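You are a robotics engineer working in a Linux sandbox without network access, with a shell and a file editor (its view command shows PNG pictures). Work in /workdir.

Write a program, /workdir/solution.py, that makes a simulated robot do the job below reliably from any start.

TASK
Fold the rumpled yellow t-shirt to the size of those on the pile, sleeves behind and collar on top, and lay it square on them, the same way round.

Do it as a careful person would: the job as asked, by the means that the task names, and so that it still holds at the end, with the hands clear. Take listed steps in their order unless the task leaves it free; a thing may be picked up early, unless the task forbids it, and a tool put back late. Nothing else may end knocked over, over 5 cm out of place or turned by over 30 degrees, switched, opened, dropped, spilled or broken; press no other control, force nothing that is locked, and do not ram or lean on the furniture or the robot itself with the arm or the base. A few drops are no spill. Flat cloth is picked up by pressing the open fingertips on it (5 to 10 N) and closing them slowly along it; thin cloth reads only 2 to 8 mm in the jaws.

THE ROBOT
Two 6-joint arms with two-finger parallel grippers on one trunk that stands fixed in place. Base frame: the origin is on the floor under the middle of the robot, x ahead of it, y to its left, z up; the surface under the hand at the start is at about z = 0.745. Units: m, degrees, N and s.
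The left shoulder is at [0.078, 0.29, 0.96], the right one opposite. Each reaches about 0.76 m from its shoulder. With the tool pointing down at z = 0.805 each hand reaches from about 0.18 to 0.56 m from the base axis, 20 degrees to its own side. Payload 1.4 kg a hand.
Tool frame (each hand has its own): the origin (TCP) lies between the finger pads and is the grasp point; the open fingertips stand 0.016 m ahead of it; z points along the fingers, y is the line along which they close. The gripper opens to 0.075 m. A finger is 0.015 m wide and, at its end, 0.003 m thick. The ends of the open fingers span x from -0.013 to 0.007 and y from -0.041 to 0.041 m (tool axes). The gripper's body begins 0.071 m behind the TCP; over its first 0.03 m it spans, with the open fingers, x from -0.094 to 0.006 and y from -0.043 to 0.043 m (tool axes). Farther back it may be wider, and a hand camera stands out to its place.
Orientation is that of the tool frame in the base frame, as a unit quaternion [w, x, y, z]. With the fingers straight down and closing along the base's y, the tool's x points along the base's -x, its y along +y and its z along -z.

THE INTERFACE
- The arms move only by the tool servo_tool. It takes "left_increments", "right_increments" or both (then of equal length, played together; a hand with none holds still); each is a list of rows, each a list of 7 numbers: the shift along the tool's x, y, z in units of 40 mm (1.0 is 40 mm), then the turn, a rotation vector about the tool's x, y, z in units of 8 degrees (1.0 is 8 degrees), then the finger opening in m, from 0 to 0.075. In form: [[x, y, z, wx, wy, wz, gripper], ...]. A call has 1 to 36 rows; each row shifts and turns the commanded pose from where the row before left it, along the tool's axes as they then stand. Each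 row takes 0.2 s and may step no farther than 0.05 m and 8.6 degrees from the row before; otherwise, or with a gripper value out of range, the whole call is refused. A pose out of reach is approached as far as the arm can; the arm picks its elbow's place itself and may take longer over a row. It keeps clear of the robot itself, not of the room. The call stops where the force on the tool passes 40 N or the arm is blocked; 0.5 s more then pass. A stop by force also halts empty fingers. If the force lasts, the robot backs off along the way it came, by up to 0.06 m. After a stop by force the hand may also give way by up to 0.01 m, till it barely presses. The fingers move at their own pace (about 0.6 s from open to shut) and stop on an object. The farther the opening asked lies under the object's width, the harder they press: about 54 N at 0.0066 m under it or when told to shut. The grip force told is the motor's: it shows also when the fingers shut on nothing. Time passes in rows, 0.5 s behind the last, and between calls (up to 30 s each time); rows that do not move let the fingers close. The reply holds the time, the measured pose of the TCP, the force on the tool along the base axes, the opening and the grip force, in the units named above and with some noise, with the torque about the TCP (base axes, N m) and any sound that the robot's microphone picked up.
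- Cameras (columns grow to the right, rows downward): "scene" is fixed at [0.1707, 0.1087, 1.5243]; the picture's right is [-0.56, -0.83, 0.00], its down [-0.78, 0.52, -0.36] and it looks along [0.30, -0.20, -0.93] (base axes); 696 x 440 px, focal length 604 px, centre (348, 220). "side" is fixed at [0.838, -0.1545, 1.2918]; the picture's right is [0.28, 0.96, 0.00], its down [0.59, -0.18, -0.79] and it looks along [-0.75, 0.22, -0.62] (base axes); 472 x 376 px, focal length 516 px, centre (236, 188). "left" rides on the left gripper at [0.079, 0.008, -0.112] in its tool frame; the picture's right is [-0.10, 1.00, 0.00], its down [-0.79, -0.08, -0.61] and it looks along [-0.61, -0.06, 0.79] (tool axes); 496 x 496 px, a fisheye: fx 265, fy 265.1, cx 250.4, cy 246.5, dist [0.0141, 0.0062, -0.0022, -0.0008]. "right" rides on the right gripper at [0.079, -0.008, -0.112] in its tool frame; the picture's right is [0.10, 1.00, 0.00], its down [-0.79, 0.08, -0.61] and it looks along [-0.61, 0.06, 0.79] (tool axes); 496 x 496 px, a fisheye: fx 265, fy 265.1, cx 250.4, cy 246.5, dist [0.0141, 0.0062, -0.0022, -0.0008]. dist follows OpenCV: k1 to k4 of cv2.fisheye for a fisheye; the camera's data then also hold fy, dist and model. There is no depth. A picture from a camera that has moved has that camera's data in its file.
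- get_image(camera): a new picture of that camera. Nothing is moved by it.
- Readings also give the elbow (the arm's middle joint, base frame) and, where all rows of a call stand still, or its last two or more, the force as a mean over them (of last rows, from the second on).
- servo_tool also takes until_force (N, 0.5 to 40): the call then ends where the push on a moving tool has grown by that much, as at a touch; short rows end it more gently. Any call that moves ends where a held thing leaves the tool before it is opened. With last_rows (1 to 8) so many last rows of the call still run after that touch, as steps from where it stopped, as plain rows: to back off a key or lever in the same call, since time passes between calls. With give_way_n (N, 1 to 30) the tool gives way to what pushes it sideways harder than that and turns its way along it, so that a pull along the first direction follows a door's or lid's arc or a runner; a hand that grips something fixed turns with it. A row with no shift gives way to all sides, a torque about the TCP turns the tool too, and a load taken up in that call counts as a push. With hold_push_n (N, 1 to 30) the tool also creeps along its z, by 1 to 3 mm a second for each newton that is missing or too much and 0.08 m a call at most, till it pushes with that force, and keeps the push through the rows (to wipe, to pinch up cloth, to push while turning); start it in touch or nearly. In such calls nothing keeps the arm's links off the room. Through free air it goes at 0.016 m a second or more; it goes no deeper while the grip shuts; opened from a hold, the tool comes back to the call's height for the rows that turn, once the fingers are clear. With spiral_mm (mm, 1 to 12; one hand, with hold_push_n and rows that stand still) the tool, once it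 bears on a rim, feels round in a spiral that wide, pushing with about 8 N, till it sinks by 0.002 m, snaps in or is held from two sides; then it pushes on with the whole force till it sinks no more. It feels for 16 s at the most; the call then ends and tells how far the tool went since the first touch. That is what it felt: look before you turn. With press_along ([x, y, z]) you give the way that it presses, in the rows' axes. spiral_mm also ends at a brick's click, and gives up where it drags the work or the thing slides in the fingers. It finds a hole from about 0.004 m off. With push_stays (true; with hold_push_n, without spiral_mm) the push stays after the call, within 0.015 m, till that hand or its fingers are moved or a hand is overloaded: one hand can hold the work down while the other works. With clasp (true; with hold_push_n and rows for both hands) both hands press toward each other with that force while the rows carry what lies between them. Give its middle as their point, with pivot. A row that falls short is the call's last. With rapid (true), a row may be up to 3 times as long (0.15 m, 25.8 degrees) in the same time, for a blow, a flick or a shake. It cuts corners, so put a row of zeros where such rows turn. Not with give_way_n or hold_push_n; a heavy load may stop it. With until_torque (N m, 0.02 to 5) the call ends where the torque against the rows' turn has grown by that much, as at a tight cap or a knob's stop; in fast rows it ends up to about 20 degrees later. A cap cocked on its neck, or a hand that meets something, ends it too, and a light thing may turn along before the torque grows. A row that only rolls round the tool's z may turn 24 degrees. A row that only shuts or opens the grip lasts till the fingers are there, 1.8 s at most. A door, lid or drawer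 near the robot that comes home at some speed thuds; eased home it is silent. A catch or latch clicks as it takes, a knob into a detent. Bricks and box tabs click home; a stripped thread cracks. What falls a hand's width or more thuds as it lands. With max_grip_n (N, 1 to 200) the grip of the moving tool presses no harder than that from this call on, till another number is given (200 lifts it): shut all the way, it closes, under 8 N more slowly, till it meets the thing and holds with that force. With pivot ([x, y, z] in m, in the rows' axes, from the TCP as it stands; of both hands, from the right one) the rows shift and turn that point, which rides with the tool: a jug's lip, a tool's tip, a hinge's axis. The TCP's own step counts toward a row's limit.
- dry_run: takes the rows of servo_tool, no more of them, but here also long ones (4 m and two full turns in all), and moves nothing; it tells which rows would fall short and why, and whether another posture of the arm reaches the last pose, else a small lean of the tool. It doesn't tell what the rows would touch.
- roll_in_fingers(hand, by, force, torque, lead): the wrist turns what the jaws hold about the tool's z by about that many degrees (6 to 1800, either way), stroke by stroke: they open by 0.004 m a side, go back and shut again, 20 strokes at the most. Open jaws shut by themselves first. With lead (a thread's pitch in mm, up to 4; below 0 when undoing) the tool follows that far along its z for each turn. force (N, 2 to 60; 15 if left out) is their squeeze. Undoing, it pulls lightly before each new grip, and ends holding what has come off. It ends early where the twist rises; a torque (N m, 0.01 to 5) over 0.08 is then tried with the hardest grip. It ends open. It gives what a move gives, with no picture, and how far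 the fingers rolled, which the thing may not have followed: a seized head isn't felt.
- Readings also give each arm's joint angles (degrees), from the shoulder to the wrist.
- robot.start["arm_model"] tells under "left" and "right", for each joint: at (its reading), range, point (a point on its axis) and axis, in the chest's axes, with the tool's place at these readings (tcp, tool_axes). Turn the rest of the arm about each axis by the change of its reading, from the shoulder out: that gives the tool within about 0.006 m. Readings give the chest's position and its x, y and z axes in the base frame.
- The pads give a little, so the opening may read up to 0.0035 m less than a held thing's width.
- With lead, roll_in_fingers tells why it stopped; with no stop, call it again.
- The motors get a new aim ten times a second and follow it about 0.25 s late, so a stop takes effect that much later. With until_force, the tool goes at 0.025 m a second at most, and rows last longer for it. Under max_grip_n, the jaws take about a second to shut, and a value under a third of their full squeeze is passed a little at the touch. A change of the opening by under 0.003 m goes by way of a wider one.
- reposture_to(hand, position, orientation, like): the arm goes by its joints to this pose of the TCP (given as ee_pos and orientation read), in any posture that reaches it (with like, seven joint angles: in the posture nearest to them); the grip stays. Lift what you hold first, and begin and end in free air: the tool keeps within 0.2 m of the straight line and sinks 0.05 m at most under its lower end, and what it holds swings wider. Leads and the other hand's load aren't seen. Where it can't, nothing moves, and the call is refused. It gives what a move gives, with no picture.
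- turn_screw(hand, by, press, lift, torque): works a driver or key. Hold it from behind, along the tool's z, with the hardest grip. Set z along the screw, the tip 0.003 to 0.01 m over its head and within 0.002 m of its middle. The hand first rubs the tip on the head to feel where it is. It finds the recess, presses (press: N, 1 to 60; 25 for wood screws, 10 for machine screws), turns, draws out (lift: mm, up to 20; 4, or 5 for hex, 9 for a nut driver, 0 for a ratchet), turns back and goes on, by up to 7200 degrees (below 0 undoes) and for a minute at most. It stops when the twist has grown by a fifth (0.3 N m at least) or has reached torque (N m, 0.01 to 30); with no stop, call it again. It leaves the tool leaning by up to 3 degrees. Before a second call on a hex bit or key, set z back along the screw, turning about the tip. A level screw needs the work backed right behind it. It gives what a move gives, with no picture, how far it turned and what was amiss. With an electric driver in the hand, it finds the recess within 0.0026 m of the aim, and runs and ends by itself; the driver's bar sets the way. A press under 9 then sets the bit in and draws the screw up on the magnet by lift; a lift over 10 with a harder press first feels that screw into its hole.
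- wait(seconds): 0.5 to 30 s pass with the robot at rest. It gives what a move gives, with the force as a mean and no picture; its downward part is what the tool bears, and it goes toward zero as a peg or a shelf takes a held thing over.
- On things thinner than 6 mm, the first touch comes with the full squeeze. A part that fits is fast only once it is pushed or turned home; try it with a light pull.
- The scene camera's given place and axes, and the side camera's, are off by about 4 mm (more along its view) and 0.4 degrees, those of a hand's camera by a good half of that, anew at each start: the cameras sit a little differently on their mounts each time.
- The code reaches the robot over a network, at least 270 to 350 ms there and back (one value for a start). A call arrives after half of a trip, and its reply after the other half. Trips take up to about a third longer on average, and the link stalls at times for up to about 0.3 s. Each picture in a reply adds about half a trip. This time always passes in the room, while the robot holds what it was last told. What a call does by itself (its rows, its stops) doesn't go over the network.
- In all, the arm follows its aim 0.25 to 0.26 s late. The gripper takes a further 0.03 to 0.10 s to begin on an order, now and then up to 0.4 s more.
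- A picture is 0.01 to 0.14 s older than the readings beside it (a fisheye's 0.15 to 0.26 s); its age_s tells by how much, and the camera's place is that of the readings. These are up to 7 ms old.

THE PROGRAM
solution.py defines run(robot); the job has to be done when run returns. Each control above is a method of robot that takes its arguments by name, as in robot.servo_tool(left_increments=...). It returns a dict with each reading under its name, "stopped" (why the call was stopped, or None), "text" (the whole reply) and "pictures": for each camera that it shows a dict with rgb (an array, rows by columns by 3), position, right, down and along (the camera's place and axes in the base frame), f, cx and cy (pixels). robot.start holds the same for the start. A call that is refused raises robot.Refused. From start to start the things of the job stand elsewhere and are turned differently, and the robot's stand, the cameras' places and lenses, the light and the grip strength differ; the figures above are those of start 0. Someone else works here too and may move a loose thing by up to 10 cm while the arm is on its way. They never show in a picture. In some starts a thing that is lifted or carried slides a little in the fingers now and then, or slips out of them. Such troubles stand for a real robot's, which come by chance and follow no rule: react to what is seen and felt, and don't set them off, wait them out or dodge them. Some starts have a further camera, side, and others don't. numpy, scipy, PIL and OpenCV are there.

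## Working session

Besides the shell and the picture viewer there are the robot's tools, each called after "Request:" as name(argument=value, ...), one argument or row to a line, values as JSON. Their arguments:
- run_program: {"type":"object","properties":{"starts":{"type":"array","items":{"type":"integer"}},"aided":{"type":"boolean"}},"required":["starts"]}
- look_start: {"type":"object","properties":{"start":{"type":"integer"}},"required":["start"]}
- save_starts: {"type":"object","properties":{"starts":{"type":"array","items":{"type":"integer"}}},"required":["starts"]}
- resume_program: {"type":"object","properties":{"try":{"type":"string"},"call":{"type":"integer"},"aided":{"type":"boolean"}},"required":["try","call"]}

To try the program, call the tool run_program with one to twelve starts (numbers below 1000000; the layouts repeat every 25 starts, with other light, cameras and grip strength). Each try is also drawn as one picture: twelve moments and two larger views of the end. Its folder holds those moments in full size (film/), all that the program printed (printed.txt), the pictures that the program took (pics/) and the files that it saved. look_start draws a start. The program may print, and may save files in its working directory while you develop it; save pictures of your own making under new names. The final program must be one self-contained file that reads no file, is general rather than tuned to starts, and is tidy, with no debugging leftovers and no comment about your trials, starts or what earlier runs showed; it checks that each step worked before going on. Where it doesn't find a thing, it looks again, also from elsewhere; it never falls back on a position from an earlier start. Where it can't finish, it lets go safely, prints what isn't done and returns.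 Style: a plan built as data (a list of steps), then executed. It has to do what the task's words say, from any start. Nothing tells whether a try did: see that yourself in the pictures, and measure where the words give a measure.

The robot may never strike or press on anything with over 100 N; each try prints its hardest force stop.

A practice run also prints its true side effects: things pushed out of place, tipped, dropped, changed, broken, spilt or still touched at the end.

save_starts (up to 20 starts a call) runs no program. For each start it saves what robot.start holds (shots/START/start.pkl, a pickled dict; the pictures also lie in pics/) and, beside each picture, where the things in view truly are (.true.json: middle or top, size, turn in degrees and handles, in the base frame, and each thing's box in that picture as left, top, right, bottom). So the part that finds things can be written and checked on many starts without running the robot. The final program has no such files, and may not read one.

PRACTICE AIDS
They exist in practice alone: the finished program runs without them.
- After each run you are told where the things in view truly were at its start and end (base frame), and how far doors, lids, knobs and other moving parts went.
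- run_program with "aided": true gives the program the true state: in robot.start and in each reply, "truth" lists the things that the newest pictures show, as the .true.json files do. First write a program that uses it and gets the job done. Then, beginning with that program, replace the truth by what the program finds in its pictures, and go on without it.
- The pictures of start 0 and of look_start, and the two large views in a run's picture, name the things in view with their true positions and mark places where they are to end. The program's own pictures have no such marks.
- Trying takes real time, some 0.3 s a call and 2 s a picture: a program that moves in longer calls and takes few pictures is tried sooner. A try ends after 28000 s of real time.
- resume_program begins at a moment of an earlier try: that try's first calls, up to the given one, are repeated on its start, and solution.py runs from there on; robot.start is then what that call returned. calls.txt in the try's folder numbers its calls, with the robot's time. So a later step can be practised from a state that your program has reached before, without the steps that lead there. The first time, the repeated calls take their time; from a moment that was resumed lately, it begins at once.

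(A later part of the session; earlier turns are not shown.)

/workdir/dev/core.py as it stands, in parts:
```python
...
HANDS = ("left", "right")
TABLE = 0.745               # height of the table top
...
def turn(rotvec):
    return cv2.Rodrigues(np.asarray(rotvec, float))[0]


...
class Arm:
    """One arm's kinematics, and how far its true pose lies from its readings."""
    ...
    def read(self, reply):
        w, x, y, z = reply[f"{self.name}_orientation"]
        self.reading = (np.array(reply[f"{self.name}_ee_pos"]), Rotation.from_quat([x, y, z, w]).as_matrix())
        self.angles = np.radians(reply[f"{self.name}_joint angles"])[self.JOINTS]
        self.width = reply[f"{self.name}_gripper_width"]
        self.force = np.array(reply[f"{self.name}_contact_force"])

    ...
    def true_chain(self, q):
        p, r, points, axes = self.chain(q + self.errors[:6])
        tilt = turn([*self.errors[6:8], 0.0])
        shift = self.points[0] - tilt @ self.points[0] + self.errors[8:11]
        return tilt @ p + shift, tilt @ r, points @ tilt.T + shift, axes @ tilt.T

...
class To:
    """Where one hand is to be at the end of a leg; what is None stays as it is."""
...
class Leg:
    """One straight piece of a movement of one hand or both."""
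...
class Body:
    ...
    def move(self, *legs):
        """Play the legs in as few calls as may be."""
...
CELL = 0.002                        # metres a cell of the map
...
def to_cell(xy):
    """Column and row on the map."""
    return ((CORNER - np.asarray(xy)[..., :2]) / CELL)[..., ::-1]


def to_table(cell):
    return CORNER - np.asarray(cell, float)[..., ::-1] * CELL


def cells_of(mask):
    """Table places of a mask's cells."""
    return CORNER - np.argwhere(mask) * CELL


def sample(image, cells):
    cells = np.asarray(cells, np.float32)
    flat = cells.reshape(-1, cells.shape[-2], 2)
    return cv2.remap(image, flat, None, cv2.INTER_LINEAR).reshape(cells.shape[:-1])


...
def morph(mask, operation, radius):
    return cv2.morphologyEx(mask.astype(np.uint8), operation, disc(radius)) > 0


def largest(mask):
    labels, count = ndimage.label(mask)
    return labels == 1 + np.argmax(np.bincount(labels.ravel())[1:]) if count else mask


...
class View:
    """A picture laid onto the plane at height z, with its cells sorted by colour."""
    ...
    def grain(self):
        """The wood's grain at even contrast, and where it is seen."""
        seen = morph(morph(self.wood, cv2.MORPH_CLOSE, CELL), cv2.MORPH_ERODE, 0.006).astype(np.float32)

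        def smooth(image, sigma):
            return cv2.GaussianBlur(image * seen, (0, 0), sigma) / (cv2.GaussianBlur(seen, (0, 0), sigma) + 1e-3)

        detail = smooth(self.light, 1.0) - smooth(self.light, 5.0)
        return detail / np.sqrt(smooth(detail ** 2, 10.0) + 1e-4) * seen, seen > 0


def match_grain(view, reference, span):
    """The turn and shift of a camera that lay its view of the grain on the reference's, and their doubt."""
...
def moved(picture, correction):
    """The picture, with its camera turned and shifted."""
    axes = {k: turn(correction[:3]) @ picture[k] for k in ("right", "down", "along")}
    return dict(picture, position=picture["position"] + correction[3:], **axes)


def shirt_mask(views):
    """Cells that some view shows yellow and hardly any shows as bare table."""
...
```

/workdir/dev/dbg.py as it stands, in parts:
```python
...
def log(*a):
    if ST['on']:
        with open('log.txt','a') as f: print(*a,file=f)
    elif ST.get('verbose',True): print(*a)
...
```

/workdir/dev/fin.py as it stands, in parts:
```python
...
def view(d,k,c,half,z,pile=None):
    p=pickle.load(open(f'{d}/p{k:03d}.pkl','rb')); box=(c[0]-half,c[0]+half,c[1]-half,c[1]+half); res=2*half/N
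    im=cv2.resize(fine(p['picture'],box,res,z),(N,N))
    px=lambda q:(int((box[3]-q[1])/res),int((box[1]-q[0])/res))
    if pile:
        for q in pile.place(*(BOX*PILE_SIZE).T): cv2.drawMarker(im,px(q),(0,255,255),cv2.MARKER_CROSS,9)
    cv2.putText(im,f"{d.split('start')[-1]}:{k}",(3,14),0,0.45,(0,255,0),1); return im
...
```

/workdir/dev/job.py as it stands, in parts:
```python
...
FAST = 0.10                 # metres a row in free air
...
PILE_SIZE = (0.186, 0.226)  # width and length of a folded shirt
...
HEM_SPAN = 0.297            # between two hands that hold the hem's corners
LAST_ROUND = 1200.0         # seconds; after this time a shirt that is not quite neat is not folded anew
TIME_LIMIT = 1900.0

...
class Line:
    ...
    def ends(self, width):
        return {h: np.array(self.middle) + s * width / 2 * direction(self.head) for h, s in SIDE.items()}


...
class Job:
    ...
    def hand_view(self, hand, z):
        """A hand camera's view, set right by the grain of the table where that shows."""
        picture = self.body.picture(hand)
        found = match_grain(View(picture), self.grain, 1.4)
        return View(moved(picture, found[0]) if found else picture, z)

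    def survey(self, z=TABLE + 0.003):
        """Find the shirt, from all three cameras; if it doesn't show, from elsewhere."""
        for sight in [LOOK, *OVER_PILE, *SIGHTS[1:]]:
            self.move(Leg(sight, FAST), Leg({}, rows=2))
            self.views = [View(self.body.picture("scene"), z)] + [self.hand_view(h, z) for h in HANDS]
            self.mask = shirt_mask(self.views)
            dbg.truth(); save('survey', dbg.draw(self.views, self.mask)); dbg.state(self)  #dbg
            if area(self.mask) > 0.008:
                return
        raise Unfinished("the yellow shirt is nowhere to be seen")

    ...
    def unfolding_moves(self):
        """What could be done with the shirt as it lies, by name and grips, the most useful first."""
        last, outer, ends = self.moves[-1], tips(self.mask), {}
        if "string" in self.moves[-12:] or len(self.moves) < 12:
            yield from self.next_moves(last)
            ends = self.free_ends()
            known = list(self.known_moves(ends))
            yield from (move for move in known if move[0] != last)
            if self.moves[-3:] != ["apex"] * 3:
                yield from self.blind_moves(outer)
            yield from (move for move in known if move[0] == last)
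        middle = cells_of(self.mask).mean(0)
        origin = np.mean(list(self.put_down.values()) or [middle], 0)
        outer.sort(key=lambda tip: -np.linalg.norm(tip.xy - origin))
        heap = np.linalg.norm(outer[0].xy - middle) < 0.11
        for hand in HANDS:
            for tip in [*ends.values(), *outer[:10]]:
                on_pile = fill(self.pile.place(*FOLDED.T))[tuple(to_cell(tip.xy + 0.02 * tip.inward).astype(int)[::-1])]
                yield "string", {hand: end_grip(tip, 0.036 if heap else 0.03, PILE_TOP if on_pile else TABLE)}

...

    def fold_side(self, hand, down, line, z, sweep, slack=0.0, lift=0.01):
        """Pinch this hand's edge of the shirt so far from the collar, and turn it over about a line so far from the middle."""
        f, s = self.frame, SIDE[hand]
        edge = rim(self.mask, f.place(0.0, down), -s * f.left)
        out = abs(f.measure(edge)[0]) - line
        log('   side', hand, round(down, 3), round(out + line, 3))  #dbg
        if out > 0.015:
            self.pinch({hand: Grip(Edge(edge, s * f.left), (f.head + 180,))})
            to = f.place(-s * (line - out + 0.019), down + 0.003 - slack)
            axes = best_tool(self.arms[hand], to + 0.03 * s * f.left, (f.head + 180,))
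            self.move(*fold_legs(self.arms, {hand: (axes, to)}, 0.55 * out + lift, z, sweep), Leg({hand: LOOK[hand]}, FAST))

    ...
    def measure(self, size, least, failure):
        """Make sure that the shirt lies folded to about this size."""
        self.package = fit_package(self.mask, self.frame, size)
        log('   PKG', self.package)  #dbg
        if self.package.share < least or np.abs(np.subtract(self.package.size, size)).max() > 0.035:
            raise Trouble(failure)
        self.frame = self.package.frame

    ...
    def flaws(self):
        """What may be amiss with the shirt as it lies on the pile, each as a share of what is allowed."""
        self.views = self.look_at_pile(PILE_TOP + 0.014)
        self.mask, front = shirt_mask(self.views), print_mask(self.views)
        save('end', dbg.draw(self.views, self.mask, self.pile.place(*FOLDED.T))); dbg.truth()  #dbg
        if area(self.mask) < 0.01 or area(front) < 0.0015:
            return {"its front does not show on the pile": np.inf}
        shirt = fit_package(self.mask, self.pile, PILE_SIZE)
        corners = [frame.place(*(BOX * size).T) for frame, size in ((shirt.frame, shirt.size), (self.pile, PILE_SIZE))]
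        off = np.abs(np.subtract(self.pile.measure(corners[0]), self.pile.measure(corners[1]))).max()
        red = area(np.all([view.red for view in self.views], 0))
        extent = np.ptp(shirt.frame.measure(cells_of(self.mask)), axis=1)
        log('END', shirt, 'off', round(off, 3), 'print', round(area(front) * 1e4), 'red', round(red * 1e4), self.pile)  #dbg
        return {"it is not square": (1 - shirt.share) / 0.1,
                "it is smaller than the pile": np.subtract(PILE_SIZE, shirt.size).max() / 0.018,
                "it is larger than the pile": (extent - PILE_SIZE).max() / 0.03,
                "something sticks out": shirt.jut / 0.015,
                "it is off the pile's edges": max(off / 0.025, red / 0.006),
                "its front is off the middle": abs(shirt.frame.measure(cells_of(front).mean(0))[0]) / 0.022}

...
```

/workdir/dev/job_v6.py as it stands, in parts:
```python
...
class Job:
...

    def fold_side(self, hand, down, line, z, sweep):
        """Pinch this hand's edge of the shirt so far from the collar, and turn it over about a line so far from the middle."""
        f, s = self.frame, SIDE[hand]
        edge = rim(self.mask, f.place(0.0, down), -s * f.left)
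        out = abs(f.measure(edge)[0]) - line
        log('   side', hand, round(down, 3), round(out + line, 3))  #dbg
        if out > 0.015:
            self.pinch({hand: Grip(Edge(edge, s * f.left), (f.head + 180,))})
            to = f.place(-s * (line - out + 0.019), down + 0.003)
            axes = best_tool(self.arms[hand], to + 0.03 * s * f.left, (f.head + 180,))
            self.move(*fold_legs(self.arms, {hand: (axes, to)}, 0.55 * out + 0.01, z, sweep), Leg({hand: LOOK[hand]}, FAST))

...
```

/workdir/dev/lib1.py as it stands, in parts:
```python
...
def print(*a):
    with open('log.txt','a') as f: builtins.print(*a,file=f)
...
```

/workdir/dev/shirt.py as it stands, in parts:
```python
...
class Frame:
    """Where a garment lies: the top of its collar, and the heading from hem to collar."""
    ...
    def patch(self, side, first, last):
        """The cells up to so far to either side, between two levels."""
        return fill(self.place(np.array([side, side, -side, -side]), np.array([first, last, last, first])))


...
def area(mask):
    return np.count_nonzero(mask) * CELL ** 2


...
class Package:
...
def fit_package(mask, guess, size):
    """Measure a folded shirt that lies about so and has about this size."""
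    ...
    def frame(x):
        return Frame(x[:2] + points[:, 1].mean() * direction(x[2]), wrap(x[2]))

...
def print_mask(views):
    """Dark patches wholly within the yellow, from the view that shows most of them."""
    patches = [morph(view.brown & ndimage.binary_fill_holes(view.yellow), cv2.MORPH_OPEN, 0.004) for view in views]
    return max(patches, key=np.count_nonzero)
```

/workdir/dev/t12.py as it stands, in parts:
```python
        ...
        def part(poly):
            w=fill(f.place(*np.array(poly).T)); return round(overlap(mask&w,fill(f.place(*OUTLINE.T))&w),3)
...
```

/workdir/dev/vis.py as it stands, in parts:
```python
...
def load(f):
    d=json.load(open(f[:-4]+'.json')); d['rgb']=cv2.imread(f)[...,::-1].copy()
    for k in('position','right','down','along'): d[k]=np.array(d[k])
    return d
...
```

```bash
cd /workdir; grep -n -B7 -A6 "STATE 124$" runs/032_start178/log.txt | cut -c1-260; echo; grep -n -B9 -A3 "STATE 93$" runs/032_start186/log.txt | cut -c1-260; cd dev; python3 - <<'E'
import pickle,numpy as np
for s,ks in ((178,(123,144)),(186,(92,))):
    for k in ks:
        d=pickle.load(open(f'/workdir/runs/032_start{s}/p{k:03d}.pkl','rb'))
        p=d['picture']; print(s,k,d['camera'],{kk:(np.round(v,3) if not isinstance(v,str) else v) for kk,v in p.items() if kk in('age_s','position','along','right')},np.degrees(d['angles']['left']).round(1))
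import glob
for s in (178,186):
    for f in sorted(glob.glob(f'/workdir/runs/032_start{s}/p*.pkl')):
        d=pickle.load(open(f,'rb'))
        if d['camera']=='left': print(s,f[-8:],np.degrees(d['angles']['left']).round(1),d['picture'].get('age_s'))
E
```

```text
261-#122 pic scene
262-#123 pic left
263-   grain 0.39 23390 [-1.   0.1 -1.3] [ 17.  11. -15.]
264-#124 pic right
265-   grain 0.93 42176 [ 0.2 -0.1 -0.1] [-1. -2.  1.]
266-   truth [[0.669, 0.189, 0.758], [0.591, -0.104, 0.754], [0.3, -0.042, 0.746], [0.387, 0.288, 0.746]] neck [0.23, 0.158, 0.747] open 0.91 top 0.78
267-saved 12 survey
268:STATE 124
269-   flat 0.906 0.947 0.973 0.139 Frame(top=array([0.2345563 , 0.16174647]), head=np.float64(163.55770730689187)) 0
270-MOVE? cuffs {'left': [0.398, 0.322], 'right': [0.255, -0.045]}
271-#125 [3537s cpu36.5 t=307.5] n=2 | l [0.371, 0.369, 1.103] e[1, -1, 3] F[-1, -1, -2] w56.0 | r [0.369, -0.158, 1.096] e[-1, 2, -4] F[0, 0, 0] w56.0
272-   axes left [0.399 0.308] wanted [-87.  93.] got -87 0
273-   axes right [ 0.263 -0.032] wanted [  59. -121.] got 61 0
274-#126 dry 14 ok

197-#89 [2859s cpu31.5 t=241.1] n=23 | l [0.685, 0.189, 0.825] e[-5, 0, -18] F[2, -1, -1] w35.2 | r [0.62, -0.105, 0.838] e[-1, 1, -7] F[-1, -1, -2] w35.2
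198-#90 [2862s cpu31.6 t=243.6] n=7 | l [0.373, 0.369, 1.096] e[3, -1, -4] F[-5, -2, -7] w0.0 | r [0.37, -0.16, 1.096] e[0, 0, -4] F[-2, -1, -2] w0.0
199-#91 pic scene
200-#92 pic left
201-   grain 0.31 24381 [-0.8  2.4 -0.4] [18.  5. 13.]
202-#93 pic right
203-   grain 0.93 47735 [ 0.1 -0.  -0. ] [-0. -1.  0.]
204-   truth [[0.676, 0.19, 0.756], [0.603, -0.09, 0.752], [0.314, -0.062, 0.746], [0.393, 0.305, 0.75]] neck [0.24, 0.157, 0.747] open 0.93 top 0.777
205-saved 9 survey
206:STATE 93
207-   flat 0.902 0.964 0.921 0.138 Frame(top=array([0.23872268, 0.17168543]), head=np.float64(162.75238805643346)) 0
208-STEP fold the hem's corners in 243.6
209-   side left 0.38 0.157
178 123 left {'position': array([0.341, 0.467, 1.195]), 'right': array([ 0.929, -0.055,  0.366]), 'along': array([ 0.215, -0.725, -0.654]), 'age_s': np.float64(0.211)} [ -9.   -1.4  81.6  84.6  79.6 -95.5]
178 144 left {'position': array([0.346, 0.465, 1.195]), 'right': array([ 0.925, -0.057,  0.376]), 'along': array([ 0.218, -0.729, -0.649]), 'age_s': np.float64(0.213)} [ -8.5  -0.4  80.6  84.5  79.5 -95.2]
186 92 left {'position': array([0.338, 0.464, 1.189]), 'right': array([ 0.93 , -0.061,  0.363]), 'along': array([ 0.211, -0.72 , -0.662]), 'age_s': np.float64(0.227)} [-11.3  -0.6  81.6  83.3  76.4 -98.2]
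178 p004.pkl [ -13.7   -2.8   81.    85.2   75.4 -101.1] 0.188
178 p007.pkl [ 13.9 -18.4 125.5  67.4  80.4 -45. ] 0.207
178 p010.pkl [ 14.8  45.8  56.7  61.7  91.1 -29.8] 0.211
178 p013.pkl [23.1 14.6 93.9 66.8 95.1 43.3] 0.194
178 p021.pkl [ -9.1  -0.4  81.3  85.3  80.2 -95.8] 0.217
178 p030.pkl [ -8.7  -0.8  81.7  85.   80.2 -95.3] 0.214
178 p039.pkl [ -8.6  -0.4  81.8  84.6  80.2 -95.1] 0.199
178 p049.pkl [ -9.    0.9  78.2  86.6  80.1 -96.2] 0.207
178 p061.pkl [ -8.4  -1.6  82.9  84.7  80.3 -95.4] 0.213
178 p071.pkl [ -8.5  -1.1  82.3  84.9  80.5 -95.4] 0.196
178 p082.pkl [ -9.7  -0.7  82.   84.9  80.  -96.5] 0.203
178 p091.pkl [ -9.9  -0.2  81.5  85.1  79.8 -96.2] 0.194
178 p102.pkl [ -9.6  -0.1  80.5  85.8  80.3 -96.4] 0.194
178 p112.pkl [ -9.8  -0.6  81.3  84.7  80.  -96.8] 0.203
178 p123.pkl [ -9.   -1.4  81.6  84.6  79.6 -95.5] 0.211
178 p134.pkl [ -9.   -0.9  80.9  85.4  80.1 -96.2] 0.202
178 p144.pkl [ -8.5  -0.4  80.6  84.5  79.5 -95.2] 0.213
178 p156.pkl [ -8.6   1.1  79.8  85.5  80.5 -95.3] 0.22
178 p168.pkl [-10.    0.2  80.8  85.5  79.8 -96.6] 0.215
178 p179.pkl [ -9.8  -0.7  82.1  85.1  80.2 -96.3] 0.201
178 p187.pkl [ -9.   -1.3  81.8  85.8  80.3 -95.6] 0.197
178 p195.pkl [ -8.1  -0.8  81.6  85.2  79.7 -95.1] 0.217
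186 p004.pkl [-12.6  -1.8  79.8  85.3  75.7 -99.8] 0.243
186 p007.pkl [ 11.3 -16.9 123.   67.9  76.7 -47.3] 0.236
186 p010.pkl [ 12.9  46.5  55.9  61.4  87.4 -31.6] 0.248
186 p013.pkl [20.4 14.9 93.  66.4 91.7 40.5] 0.254
186 p021.pkl [-11.6  -0.4  81.3  84.6  76.7 -98.5] 0.252
186 p030.pkl [-11.3   0.   81.1  84.4  76.9 -97.9] 0.224
186 p039.pkl [-11.6   0.   81.2  84.4  76.8 -98.4] 0.253
186 p049.pkl [-11.1  -0.2  79.5  84.7  76.7 -98.4] 0.227
186 p059.pkl [-11.6  -0.5  80.4  85.4  76.7 -98.6] 0.232
186 p070.pkl [-10.9  -1.3  82.9  82.1  76.6 -97.9] 0.228
186 p082.pkl [-11.   -1.2  80.9  84.9  76.8 -98.2] 0.231
186 p092.pkl [-11.3  -0.6  81.6  83.3  76.4 -98.2] 0.227
186 p104.pkl [-11.4  -0.2  80.5  85.1  76.9 -98.3] 0.223
186 p116.pkl [-11.    0.2  80.2  85.   77.  -98. ] 0.235
186 p124.pkl [-10.9  -0.5  81.9  84.1  77.2 -97.7] 0.233
186 p132.pkl [-10.4  -0.4  80.4  84.   76.4 -97.8] 0.227
```

```bash
cd /workdir/runs; for d in 031_* 032_*; do awk -v d=$d '/^#[0-9]+ \[/{mv=$0} /^#[0-9]+ pic/{pic=$0} /grain/{n++; if ($2<0.75) print d, pic, $0, substr(mv,1,60)}' $d/log.txt; done | cut -c1-200; cat 03[12]_*/log.txt | grep -c grain; cd ../dev; python3 - <<'E'
import pickle,numpy as np,cv2
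ims=[]
for s,k in ((178,112),(178,123),(186,82),(186,92)):
    ims.append(pickle.load(open(f'/workdir/runs/032_start{s}/p{k:03d}.pkl','rb'))['picture']['rgb'])
cv2.imwrite('/workdir/pics/v.jpg',np.hstack(ims)[...,::-1])
E
```

```text
031_start153 #70 pic left    grain 0.32 40229 [-1.2  5.5 -1.8] [36. 23.  3.] #68 [2119s cpu20.4 t=168.6] n=7 | l [0.372, 0.369, 1.098] e[
031_start153 #130 pic left    grain 0.33 32613 [-0.7 -3.6  0.5] [-21.  12. -37.] #128 [3208s cpu33.6 t=301.8] n=7 | l [0.367, 0.367, 1.098] e
031_start161 #163 pic left    grain 0.44 48384 [ 1.8 -1.8 -0.6] [-28.  -0.  -5.] #161 [4077s cpu38.7 t=399.9] n=7 | l [0.377, 0.369, 1.095] e
032_start178 #123 pic left    grain 0.39 23390 [-1.   0.1 -1.3] [ 17.  11. -15.] #121 [3528s cpu35.5 t=303.3] n=7 | l [0.369, 0.369, 1.102] e
032_start178 #144 pic left    grain 0.44 27338 [-0.5 -0.9 -0.3] [-23.  -7.  -3.] #142 [3879s cpu38.8 t=355.8] n=7 | l [0.375, 0.366, 1.102] e
032_start186 #70 pic left    grain 0.55 27337 [ 1.5  1.7 -0.8] [ -0. -18.   9.] #68 [2093s cpu25.7 t=180.4] n=7 | l [0.374, 0.368, 1.094] e[
032_start186 #92 pic left    grain 0.31 24381 [-0.8  2.4 -0.4] [18.  5. 13.] #90 [2862s cpu31.6 t=243.6] n=7 | l [0.373, 0.369, 1.096] e[
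976
```

View /workdir/pics/v.jpg

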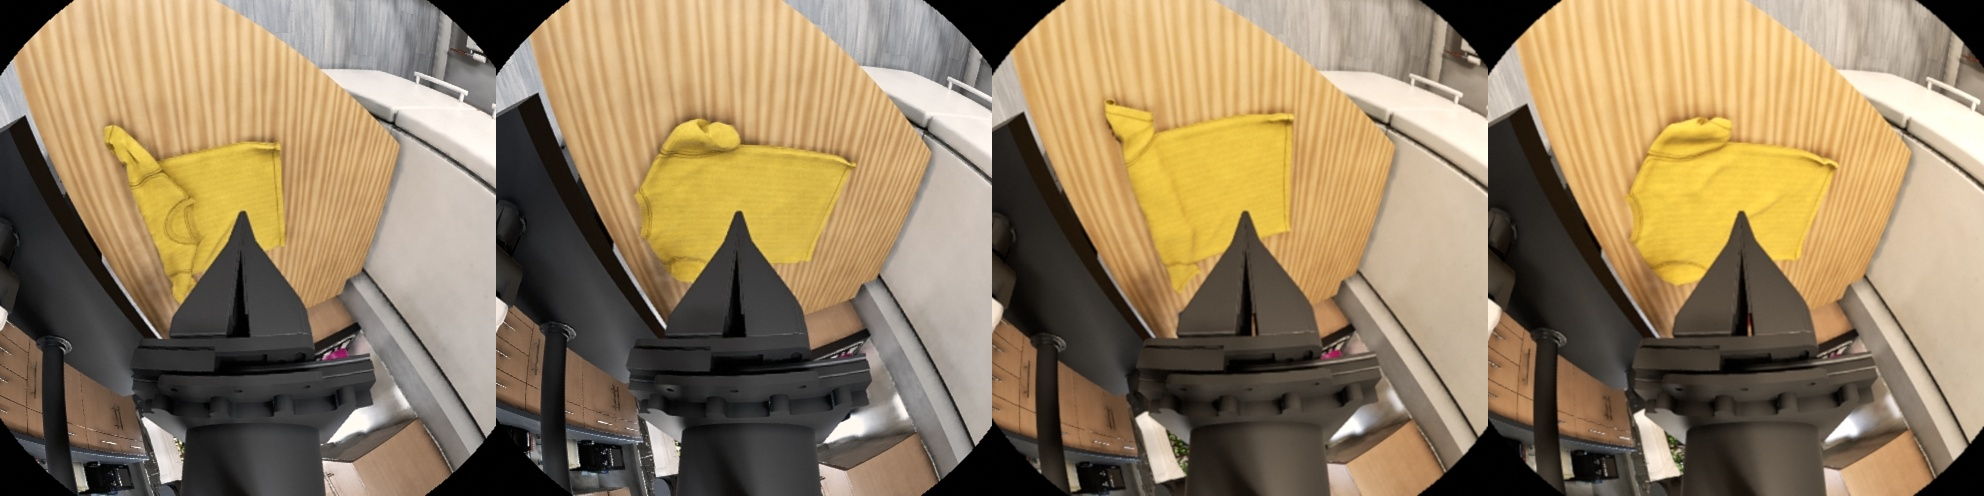

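```bash
cd /workdir/dev; python3 - <<'E'
import pickle,re,time
from job import *
for run,s,k in (('031',153,70),('031',153,130),('031',161,163),('032',178,123),('032',178,144),('032',186,70),('032',186,92)):
    d=f'/workdir/runs/{run}_start{s}'; L=open(d+'/log.txt').read()
    sc=re.findall(r'#(\d+) pic scene',L)[0]
    grain=View(pickle.load(open(f'{d}/p{int(sc):03d}.pkl','rb'))['picture']).grain()
    p=pickle.load(open(f'{d}/p{k:03d}.pkl','rb'))['picture']; t=time.time()
    match_grain(View(p),grain,4.2); print(time.time()-t)
E
```

```text
   grain 0.21 40229 [1.5 4.8 0.9] [ 7. 25. -0.]
0.7941641807556152
   grain 0.58 32613 [-3.8  0.2 -0.5] [-21.  22. -43.]
0.6511070728302002
   grain 0.91 48384 [-0.3  2.3 -0.1] [ -3.  -4. -12.]
0.7185966968536377
   grain 0.39 23390 [-1.2  0.2 -1.5] [ 19.  17. -16.]
0.6679363250732422
   grain 0.49 27338 [-1.2  0.7 -0.2] [-12.  27. -15.]
0.6598682403564453
   grain 0.86 27337 [-0.3  2.1 -0.3] [ -4.   1. -16.]
0.6266605854034424
   grain 0.83 24381 [-0.5  3.2 -0.2] [ -6.  16. -20.]
0.6010434627532959
```

```bash
cd /workdir/dev; cat > /tmp/g.py <<'E'
import pickle,re,time,glob
from job import *
import core,dbg
dbg.ST['verbose']=False
for run,s,k in (('031',153,70),('031',153,130),('031',161,163),('032',178,123),('032',178,144),('032',186,70),('032',186,92)):
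    d=f'/workdir/runs/{run}_start{s}'; L=open(d+'/log.txt').read()
    sc=re.findall(r'#(\d+) pic scene',L)[0]
    grain=View(pickle.load(open(f'{d}/p{int(sc):03d}.pkl','rb'))['picture']).grain()
    D=pickle.load(open(f'{d}/p{k:03d}.pkl','rb')); p=D['picture']
    st=pickle.load(open(sorted(glob.glob(d+'/j*.pkl'))[0],'rb'))[0]
    a=core.Arm.__new__(core.Arm); vars(a).update(st['arms']['left']); a.errors=D['errors']['left']
    _,r,points,axes=a.true_chain(D['angles']['left'])
    g,seen=View(p).grain(); us=np.argwhere(seen&grain[1]&(View(p).blur<0.005)); us=us[np.random.default_rng(0).choice(len(us),3000)]
    vals=g[us[:,0],us[:,1]]; rays=np.c_[to_table(us[:,::-1]),np.full(len(us),TABLE)]-p['position']
    out=[]
    for j in range(6):
        best=(-1,0)
        for ang in np.arange(-8,8,0.2):
            R=turn(axes[j]*np.radians(ang)); o=points[j]+R@(p['position']-points[j]); t=rays@R.T
            c=np.corrcoef(sample(grain[0],to_cell(o+t*(TABLE-o[2])/t[:,2:])),vals)[0,1]
            best=max(best,(round(c,2),round(ang,1)))
        out.append(tuple(map(float,best)))
    print(s,k,out)
E
PYTHONPATH=. python3 /tmp/g.py
```

```text
Traceback (most recent call last):
  File "/tmp/g.py", line 2, in <module>
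    from job import *
  File "/workdir/dev/job.py", line 1, in <module>
    from shirt import *
  File "/workdir/dev/shirt.py", line 1, in <module>
    from core import *
  File "/workdir/dev/core.py", line 4, in <module>
    import cv2
ModuleNotFoundError: No module named 'cv2'
```

```bash
cd /workdir/dev; cp /tmp/g.py g1.py; python3 g1.py
```

```text
153 70 [(0.09, 3.2), (0.23, 7.8), (0.78, 7.0), (0.1, 5.2), (0.07, -1.6), (0.07, 3.4)]
153 130 [(0.04, 4.0), (0.48, 5.4), (0.49, 3.6), (0.35, 5.6), (0.13, -2.8), (0.08, -4.8)]
161 163 [(0.06, 0.0), (0.36, 4.6), (0.89, 2.2), (0.28, 4.0), (0.22, 7.8), (0.07, 1.2)]
178 123 [(0.26, 2.8), (0.35, 6.0), (0.7, 5.6), (0.4, 4.0), (0.19, -0.2), (0.27, -3.0)]
178 144 [(0.06, 3.8), (0.74, 5.4), (0.42, 4.0), (0.34, 4.4), (0.22, -2.2), (0.12, -4.2)]
186 70 [(0.12, -4.8), (0.44, 3.4), (0.72, 2.2), (0.32, 1.4), (0.08, 4.2), (0.14, 5.2)]
186 92 [(0.17, 0.2), (0.46, 7.6), (0.83, 3.4), (0.33, 2.4), (0.17, -0.2), (0.16, 0.0)]
```

```bash
cd /workdir/runs; for d in 031_* 032_*; do echo "$d: $(grep -h 'PKG' $d/log.txt | sed -E 's/.*size=\(np.float64\(([0-9.]{5})[0-9]*\), np.float64\(([0-9.]{5})[0-9]*\)\), share=(np.float64\()?([0-9.]{4})[0-9]*\)?, jut=np.float64\(([0-9.]{5}).*/[\1 \2 \4 \5]/' | tr '\n' ' ')"; done | cut -c1-220; cd ../dev; python3 em.py 032 175 176 177 178 179 180 181 183 184 185 186 | cut -c1-200
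```

```text
031_start150: [0.176 0.425 0.94 0.011] [0.193 0.210 0.95 0.004] 
031_start151: [0.178 0.414 0.93 0.007] [0.187 0.206 0.93 0.007] 
031_start152: [0.181 0.413 0.92 0.005] [0.192 0.209 0.91 0.009] 
031_start153: [0.166 0.426 0.92 0.013] [0.183 0.222 0.91 0.012] 
031_start154: [0.181 0.426 0.93 0.009] [0.200 0.217 0.94 0.003] 
031_start155: [0.178 0.426 0.93 0.016] [0.214 0.217 0.94 0.008] 
031_start156: [0.178 0.422 0.93 0.008] [0.187 0.215 0.94 0.005] 
031_start157: [0.188 0.415 0.94 0.007] [0.198 0.217 0.95 0.006] 
031_start158: [0.183 0.422 0.94 0.008] [0.198 0.217 0.95 0.005] 
031_start159: [0.165 0.425 0.92 0.013] [0.173 0.210 0.94 0.007] 
031_start160: [0.180 0.419 0.95 0.007] [0.200 0.215 0.94 0.003] 
031_start161: 
032_start175: [0.189 0.428 0.91 0.012] [0.206 0.214 0.94 0.007] 
032_start176: [0.182 0.420 0.92 0.012] [0.197 0.214 0.95 0.003] 
032_start177: [0.168 0.424 0.91 0.016] [0.177 0.219 0.94 0.009] 
032_start178: [0.175 0.421 0.95 0.005] [0.198 0.211 0.93 0.007] 
032_start179: [0.171 0.417 0.93 0.012] [0.174 0.214 0.93 0.015] 
032_start180: [0.177 0.423 0.90 0.013] [0.189 0.216 0.91 0.015] 
032_start181: [0.176 0.423 0.91 0.011] [0.181 0.225 0.93 0.015] 
032_start182: 
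032_start183: [0.174 0.424 0.94 0.009] [0.187 0.222 0.95 0.007] 
032_start184: [0.186 0.415 0.93 0.012] [0.213 0.212 0.90 0.013] 
032_start185: [0.173 0.426 0.95 0.007] [0.179 0.221 0.95 0.005] 
032_start186: [0.167 0.422 0.92 0.011] [0.173 0.219 0.93 0.011] 
175 fit 0.214 0.234 ext 0.222 0.237 p2 0.206 0.218 jut 0.005 share 0.952 fill 0.91 turn +1.5 edges L+0.021 R+0.013 T+0.001 B+0.008 print -0.009 0.163 neck -0.003 +0.006 top 0.823
175 fit 0.214 0.234 ext 0.221 0.238 p2 0.205 0.219 jut 0.005 share 0.948 fill 0.91 turn +1.3 edges L+0.019 R+0.014 T+0.001 B+0.009 print -0.008 0.163 neck -0.004 +0.004 top 0.823
176 fit 0.180 0.229 ext 0.192 0.238 p2 0.174 0.214 jut 0.008 share 0.944 fill 0.89 turn -2.2 edges L+0.002 R+0.002 T+0.003 B+0.007 print -0.009 0.159 neck -0.007 +0.003 top 0.828
176 fit 0.184 0.231 ext 0.195 0.241 p2 0.177 0.216 jut 0.008 share 0.942 fill 0.89 turn -1.8 edges L+0.003 R+0.004 T+0.005 B+0.008 print -0.020 0.164 neck -0.007 +0.003 top 0.823
177 fit 0.175 0.234 ext 0.181 0.236 p2 0.168 0.218 jut 0.004 share 0.945 fill 0.92 turn +0.5 edges L+0.002 R-0.010 T-0.003 B+0.011 print -0.021 0.160 neck -0.012 +0.013 top 0.831
177 fit 0.174 0.236 ext 0.182 0.238 p2 0.168 0.220 jut 0.007 share 0.940 fill 0.91 turn +0.1 edges L+0.002 R-0.008 T+0.001 B+0.009 print -0.018 0.161 neck -0.012 +0.012 top 0.824
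178 fit 0.194 0.223 ext 0.214 0.231 p2 0.190 0.209 jut 0.010 share 0.927 fill 0.86 turn -1.6 edges L+0.021 R+0.005 T-0.004 B+0.003 print -0.005 0.162 neck +0.008 +0.007 top 0.832
178 fit 0.193 0.225 ext 0.213 0.232 p2 0.190 0.210 jut 0.011 share 0.926 fill 0.87 turn -1.4 edges L+0.021 R+0.003 T-0.004 B+0.005 print -0.001 0.166 neck +0.006 +0.007 top 0.824
179 fit 0.192 0.219 ext 0.206 0.229 p2 0.186 0.206 jut 0.010 share 0.937 fill 0.86 turn -1.5 edges L+0.009 R+0.011 T-0.010 B+0.007 print -0.011 0.155 neck +0.016 -0.002 top 0.835
179 fit 0.193 0.222 ext 0.210 0.228 p2 0.187 0.208 jut 0.012 share 0.937 fill 0.87 turn -0.4 edges L+0.009 R+0.013 T-0.010 B+0.008 print -0.005 0.161 neck +0.014 -0.001 top 0.831
180 fit 0.187 0.216 ext 0.212 0.228 p2 0.189 0.203 jut 0.020 share 0.893 fill 0.83 turn +5.6 edges L+0.019 R-0.002 T-0.013 B+0.018 print +0.004 0.150 neck -0.011 +0.011 top 0.824
180 fit 0.186 0.218 ext 0.211 0.227 p2 0.189 0.204 jut 0.021 share 0.892 fill 0.82 turn +5.7 edges L+0.019 R-0.000 T-0.013 B+0.018 print +0.005 0.153 neck -0.009 +0.011 top 0.823
181 fit 0.205 0.233 ext 0.215 0.239 p2 0.199 0.216 jut 0.008 share 0.945 fill 0.89 turn +3.0 edges L+0.005 R+0.021 T+0.003 B+0.010 print -0.003 0.161 neck +0.010 +0.012 top 0.835
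181 fit 0.205 0.233 ext 0.215 0.239 p2 0.198 0.216 jut 0.007 share 0.947 fill 0.90 turn +2.8 edges L+0.007 R+0.018 T+0.002 B+0.011 print +0.003 0.162 neck +0.008 +0.012 top 0.833
183 fit 0.186 0.237 ext 0.194 0.242 p2 0.179 0.220 jut 0.004 share 0.952 fill 0.91 turn +1.9 edges L+0.006 R-0.002 T+0.002 B+0.014 print -0.018 0.161 neck -0.002 +0.015 top 0.827
183 fit 0.188 0.241 ext 0.197 0.245 p2 0.181 0.223 jut 0.005 share 0.952 fill 0.91 turn +2.0 edges L+0.005 R+0.001 T+0.006 B+0.012 print -0.015 0.164 neck -0.000 +0.015 top 0.824
184 fit 0.210 0.226 ext 0.219 0.230 p2 0.202 0.213 jut 0.005 share 0.927 fill 0.89 turn +4.4 edges L+0.023 R+0.010 T+0.001 B+0.004 print +0.004 0.150 neck -0.001 +0.008 top 0.83
184 fit 0.213 0.227 ext 0.223 0.234 p2 0.205 0.215 jut 0.005 share 0.926 fill 0.89 turn +4.1 edges L+0.023 R+0.012 T+0.001 B+0.006 print +0.005 0.153 neck -0.000 +0.006 top 0.823
185 fit 0.184 0.236 ext 0.195 0.240 p2 0.178 0.218 jut 0.006 share 0.934 fill 0.89 turn +1.4 edges L+0.006 R-0.000 T+0.006 B+0.008 print -0.015 0.164 neck -0.001 +0.011 top 0.829
185 fit 0.181 0.239 ext 0.195 0.242 p2 0.176 0.221 jut 0.009 share 0.928 fill 0.89 turn +1.4 edges L+0.008 R-0.002 T+0.007 B+0.008 print -0.013 0.167 neck -0.002 +0.011 top 0.828
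186 fit 0.173 0.229 ext 0.186 0.233 p2 0.167 0.213 jut 0.010 share 0.939 fill 0.89 turn +0.5 edges L+0.010 R-0.012 T-0.007 B+0.011 print -0.015 0.161 neck -0.011 +0.004 top 0.826
186 fit 0.174 0.230 ext 0.190 0.234 p2 0.168 0.214 jut 0.011 share 0.942 fill 0.89 turn -0.2 edges L+0.010 R-0.010 T-0.007 B+0.011 print -0.020 0.165 neck -0.009 +0.006 top 0.823
```

```bash
cd /workdir/dev; python3 - <<'E'
import re
j=open('job.py').read(); c=open('core.py').read(); s=open('shirt.py').read()
def sub(t,a,b):
    assert t.count(a)==1,(t.count(a),a); return t.replace(a,b)
j=sub(j,"def fold_side(self, hand, down, line, z, sweep, slack=0.0, lift=0.01):","def fold_side(self, hand, down, line, z, sweep):")
j=sub(j,"down + 0.003 - slack)","down + 0.003)")
j=sub(j,"0.55 * out + lift,","0.55 * out + 0.01,")
j=sub(j,'''        picture = self.body.picture(hand)
        found = match_grain(View(picture), self.grain, 1.4)
        return View(moved(picture, found[0]) if found else picture, z)
''','''        for span in (1.4, 3.5):
            picture = self.body.picture(hand)
            found = match_grain(View(picture), self.grain, span)
            if found:
                return View(moved(picture, found[0]), z)
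            self.move(Leg({hand: To()}, rows=3))
        return View(picture, z)

    def look_from(self, sight):
        """Bring the hands there, and let them come to rest."""
        self.move(Leg(sight, FAST), Leg({}, rows=4))
''')
assert j.count("self.move(Leg(sight, FAST), Leg({}, rows=2))")==3
j=j.replace("self.move(Leg(sight, FAST), Leg({}, rows=2))","self.look_from(sight)")
j=sub(j,'''        for hand in HANDS:
            for tip in [*ends.values(), *outer[:10]]:''','''        # If one hand gets nowhere, the shirt may be caught on it: the other one takes a turn.
        stuck = self.moves[-4:] == ["string"] * 4 and len(self.moves) % 3 == 0
        for hand in HANDS[::-1] if stuck else HANDS:
            for tip in [*ends.values(), *outer[:10]]:''')
j=sub(j,'''        return {"it is not square": (1 - shirt.share) / 0.1,
''','''        plain = self.mask & shirt.frame.patch(0.07, 0.07, 0.21)
        return {"it is not square": (1 - shirt.share) / 0.1,
                "it is not smooth": np.mean([view.creases(plain) for view in self.views]) / 0.055,
''')
c=sub(c,'''        seen = morph(morph(self.wood, cv2.MORPH_CLOSE, CELL), cv2.MORPH_ERODE, 0.006).astype(np.float32)

        def smooth(image, sigma):
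            return cv2.GaussianBlur(image * seen, (0, 0), sigma) / (cv2.GaussianBlur(seen, (0, 0), sigma) + 1e-3)

        detail = smooth(self.light, 1.0) - smooth(self.light, 5.0)
        return detail / np.sqrt(smooth(detail ** 2, 10.0) + 1e-4) * seen, seen > 0
''','''        seen = morph(morph(self.wood, cv2.MORPH_CLOSE, CELL), cv2.MORPH_ERODE, 0.006)
        detail = blurred(self.light, seen, 1.0) - blurred(self.light, seen, 5.0)
        return detail / np.sqrt(blurred(detail ** 2, seen, 10.0) + 1e-4) * seen, seen

    def creases(self, part):
        """How strongly ridges shade the yellow cloth in this part."""
        seen = morph(self.yellow, cv2.MORPH_ERODE, 0.004)
        shading = (blurred(self.light, seen, 1.5) - blurred(self.light, seen, 6.0))[morph(seen, cv2.MORPH_ERODE, 0.004) & part]
        return shading.std() if len(shading) else 0.0
''')
c=sub(c,'''def largest(mask):''','''def blurred(image, seen, sigma):
    """The image, smoothed over the cells that are seen."""
    weight = seen.astype(np.float32)
    return cv2.GaussianBlur(image * weight, (0, 0), sigma) / (cv2.GaussianBlur(weight, (0, 0), sigma) + 1e-3)


def largest(mask):''')
j=sub(j,"LAST_ROUND = 1200.0 ","LAST_ROUND = 1100.0 ")
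j=sub(j,"TIME_LIMIT = 1900.0","TIME_LIMIT = 1600.0         # seconds; after this time no further attempt is begun to lay it flat")
open('job.py','w').write(j); open('core.py','w').write(c)
E
cat > fl.py <<'E'
import pickle,types
from job import *
import dbg; dbg.ST['verbose']=False
for s,i,pics,pl in pickle.load(open('/tmp/ends.pkl','rb')):
    j=Job.__new__(Job); j.pile=Frame(*pl); j.look_at_pile=lambda z:[View(*p) for p in pics]
    sh=j.flaws(); print(s,i,' '.join(f"{k.split()[-1][:6] if 'than' not in k else k.split()[2]} {v:.2f}" for k,v in sh.items()),'| max %.2f'%max(sh.values()))
E
python3 fl.py; python3 ft.py
```

```text
150 0 square 0.63 smooth 0.42 smaller 0.75 larger 0.43 out 1.18 edges 0.69 middle 0.46 | max 1.18
151 0 square 0.56 smooth 0.69 smaller 0.30 larger 0.58 out 0.41 edges 0.54 middle 0.50 | max 0.69
152 0 square 0.43 smooth 1.19 smaller -0.13 larger 0.75 out 0.44 edges 0.59 middle 0.45 | max 1.19
153 0 square 0.95 smooth 1.41 smaller -0.34 larger 1.59 out 0.58 edges 1.09 middle 0.13 | max 1.59
154 0 square 0.47 smooth 0.62 smaller 0.04 larger 0.64 out 0.42 edges 0.55 middle 0.60 | max 0.64
155 0 square 1.05 smooth 1.17 smaller 0.47 larger 0.72 out 1.36 edges 0.91 middle 0.64 | max 1.36
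156 0 square 0.76 smooth 0.87 smaller 0.15 larger 0.75 out 0.69 edges 0.64 middle 0.08 | max 0.87
157 0 square 0.46 smooth 0.60 smaller 0.02 larger 0.58 out 0.35 edges 0.54 middle 0.22 | max 0.60
158 0 square 0.71 smooth 0.57 smaller -0.11 larger 0.84 out 0.55 edges 0.47 middle 0.10 | max 0.84
159 0 square 0.79 smooth 0.53 smaller 1.05 larger 0.28 out 0.99 edges 0.75 middle 0.48 | max 1.05
160 0 square 0.71 smooth 0.65 smaller -0.08 larger 1.18 out 0.77 edges 0.62 middle 0.31 | max 1.18
175 0 square 0.48 smooth 0.45 smaller -0.44 larger 1.19 out 0.33 edges 0.94 middle 0.42 | max 1.19
175 1 square 0.52 smooth 0.70 smaller -0.42 larger 1.17 out 0.34 edges 0.89 middle 0.35 | max 1.17
176 0 square 0.56 smooth 0.42 smaller 0.32 larger 0.41 out 0.52 edges 0.42 middle 0.43 | max 0.56
176 1 square 0.58 smooth 0.55 smaller 0.13 larger 0.50 out 0.53 edges 0.30 middle 0.92 | max 0.92
177 0 square 0.55 smooth 0.46 smaller 0.62 larger 0.34 out 0.30 edges 0.57 middle 0.93 | max 0.93
177 1 square 0.60 smooth 0.65 smaller 0.67 larger 0.41 out 0.48 edges 0.57 middle 0.83 | max 0.83
178 0 square 0.73 smooth 0.43 smaller 0.18 larger 0.95 out 0.69 edges 0.60 middle 0.21 | max 0.95
178 1 square 0.74 smooth 0.76 smaller 0.04 larger 0.91 out 0.70 edges 0.64 middle 0.05 | max 0.91
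179 0 square 0.63 smooth 1.33 smaller 0.37 larger 0.68 out 0.65 edges 0.55 middle 0.49 | max 1.33
179 1 square 0.63 smooth 1.23 smaller 0.20 larger 0.81 out 0.77 edges 0.42 middle 0.25 | max 1.23
180 0 square 1.07 smooth 0.85 smaller 0.54 larger 0.86 out 1.35 edges 1.18 middle 0.19 | max 1.35
180 1 square 1.08 smooth 0.82 smaller 0.46 larger 0.84 out 1.37 edges 1.14 middle 0.24 | max 1.37
181 0 square 0.55 smooth 0.89 smaller -0.37 larger 0.96 out 0.53 edges 0.86 middle 0.16 | max 0.96
181 1 square 0.53 smooth 0.99 smaller -0.37 larger 0.95 out 0.45 edges 0.79 middle 0.16 | max 0.99
183 0 square 0.48 smooth 0.41 smaller -0.02 larger 0.54 out 0.29 edges 0.63 middle 0.81 | max 0.81
183 1 square 0.48 smooth 0.39 smaller -0.10 larger 0.65 out 0.35 edges 0.56 middle 0.70 | max 0.70
184 0 square 0.73 smooth 0.88 smaller 0.03 larger 1.11 out 0.35 edges 1.26 middle 0.17 | max 1.26
184 1 square 0.74 smooth 0.92 smaller -0.07 larger 1.22 out 0.35 edges 1.25 middle 0.21 | max 1.25
185 0 square 0.66 smooth 0.81 smaller 0.09 larger 0.47 out 0.38 edges 0.32 middle 0.67 | max 0.81
185 1 square 0.72 smooth 0.96 smaller 0.30 larger 0.52 out 0.58 edges 0.37 middle 0.60 | max 0.96
186 0 square 0.61 smooth 0.54 smaller 0.74 larger 0.23 out 0.66 edges 0.63 middle 0.67 | max 0.74
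186 1 square 0.58 smooth 0.59 smaller 0.65 larger 0.26 out 0.72 edges 0.52 middle 0.92 | max 0.92
0 (0.33, -0.27, -16) ok 78.4 ''
1 (0.43, -0.29, 17) ok 78.6 ''
2 (0.33, -0.29, 17) ok 78.2 ''
3 (0.43, -0.27, -16) ok 78.6 ''
  fast joint left [  0.  20. -33.   8.  -2.   6.]
4 (0.45, -0.31, -20) ok 79.0 ''
5 (0.32, -0.25, 20) ok 78.6 ''
6 (0.33, -0.27, -16) ok 78.4 ''
7 (0.43, -0.29, 17) ok 78.2 ''
8 (0.33, -0.29, 17) ok 78.4 ''
9 (0.43, -0.27, -16) ok 78.6 ''
  fast joint left [  0.  20. -33.   7.  -2.   6.]
10 (0.45, -0.31, -20) ok 78.6 ''
11 (0.32, -0.25, 20) ok 78.4 ''
```

```bash
cd /workdir/dev; cat > pm.py <<'E'
import pickle,re
from job import *
import dbg; dbg.ST['verbose']=False
for s,i,pics,pl in pickle.load(open('/tmp/ends.pkl','rb')):
    run='031' if s<170 else '032'; L=open(f'/workdir/runs/{run}_start{s}/log.txt').read()
    m=list(re.finditer(r'^END',L,re.M))[i]; tr=re.findall(r'truth (.*) neck (\[.*?\]) open',L[:m.start()])[-1]
    views=[View(*p) for p in pics]; mask=shirt_mask(views); k=fit_package(mask,Frame(*pl),PILE_SIZE)
    ps=[print_mask([v]) for v in views]; c=[k.frame.measure(cells_of(p).mean(0))[0] for p in ps]
    print(s,i,[round(area(p)*1e4) for p in ps],np.round(c,3),round(np.mean(c),3),'neck',round(k.frame.measure(np.array(eval(tr[1])[:2]))[0],3))
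E
python3 pm.py
```

```text
150 0 [26, 26] [-0.01   0.001] -0.005 neck 0.006
151 0 [22, 21] [-0.011 -0.005] -0.008 neck 0.006
152 0 [23, 22] [-0.01  -0.007] -0.009 neck 0.01
153 0 [18, 16] [0.003 0.007] 0.005 neck 0.002
154 0 [23, 23] [-0.018 -0.013] -0.016 neck -0.008
155 0 [19, 17] [0.014 0.012] 0.013 neck 0.018
156 0 [19, 21] [-0.001  0.002] 0.0 neck -0.001
157 0 [24, 23] [0.005 0.009] 0.007 neck 0.006
158 0 [22, 22] [-0.002  0.006] 0.002 neck 0.012
159 0 [24, 24] [-0.011 -0.002] -0.006 neck 0.009
160 0 [19, 19] [0.007 0.01 ] 0.009 neck 0.003
175 0 [24, 23] [-0.009 -0.007] -0.008 neck -0.003
175 1 [22, 21] [-0.008 -0.006] -0.007 neck -0.004
176 0 [22, 22] [-0.025 -0.009] -0.017 neck -0.007
176 1 [20, 20] [-0.02 -0.01] -0.015 neck -0.007
177 0 [26, 25] [-0.021 -0.015] -0.018 neck -0.012
177 1 [24, 24] [-0.018 -0.014] -0.016 neck -0.012
178 0 [23, 21] [-0.005  0.   ] -0.002 neck 0.008
178 1 [21, 20] [-0.001  0.002] 0.0 neck 0.006
179 0 [23, 20] [-0.011 -0.004] -0.008 neck 0.016
179 1 [22, 19] [-0.005 -0.001] -0.003 neck 0.014
180 0 [23, 23] [-0.001  0.004] 0.002 neck -0.011
180 1 [21, 21] [0.001 0.005] 0.003 neck -0.009
181 0 [24, 23] [-0.003  0.003] -0.0 neck 0.01
181 1 [22, 22] [0.    0.003] 0.002 neck 0.008
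183 0 [25, 23] [-0.018 -0.011] -0.015 neck -0.002
183 1 [23, 23] [-0.015 -0.011] -0.013 neck -0.0
184 0 [20, 19] [0.004 0.006] 0.005 neck -0.001
184 1 [21, 20] [0.005 0.006] 0.005 neck -0.0
185 0 [26, 25] [-0.015 -0.012] -0.013 neck -0.001
185 1 [24, 24] [-0.013 -0.01 ] -0.011 neck -0.002
186 0 [22, 23] [-0.022 -0.015] -0.018 neck -0.011
186 1 [21, 21] [-0.02  -0.016] -0.018 neck -0.009
```

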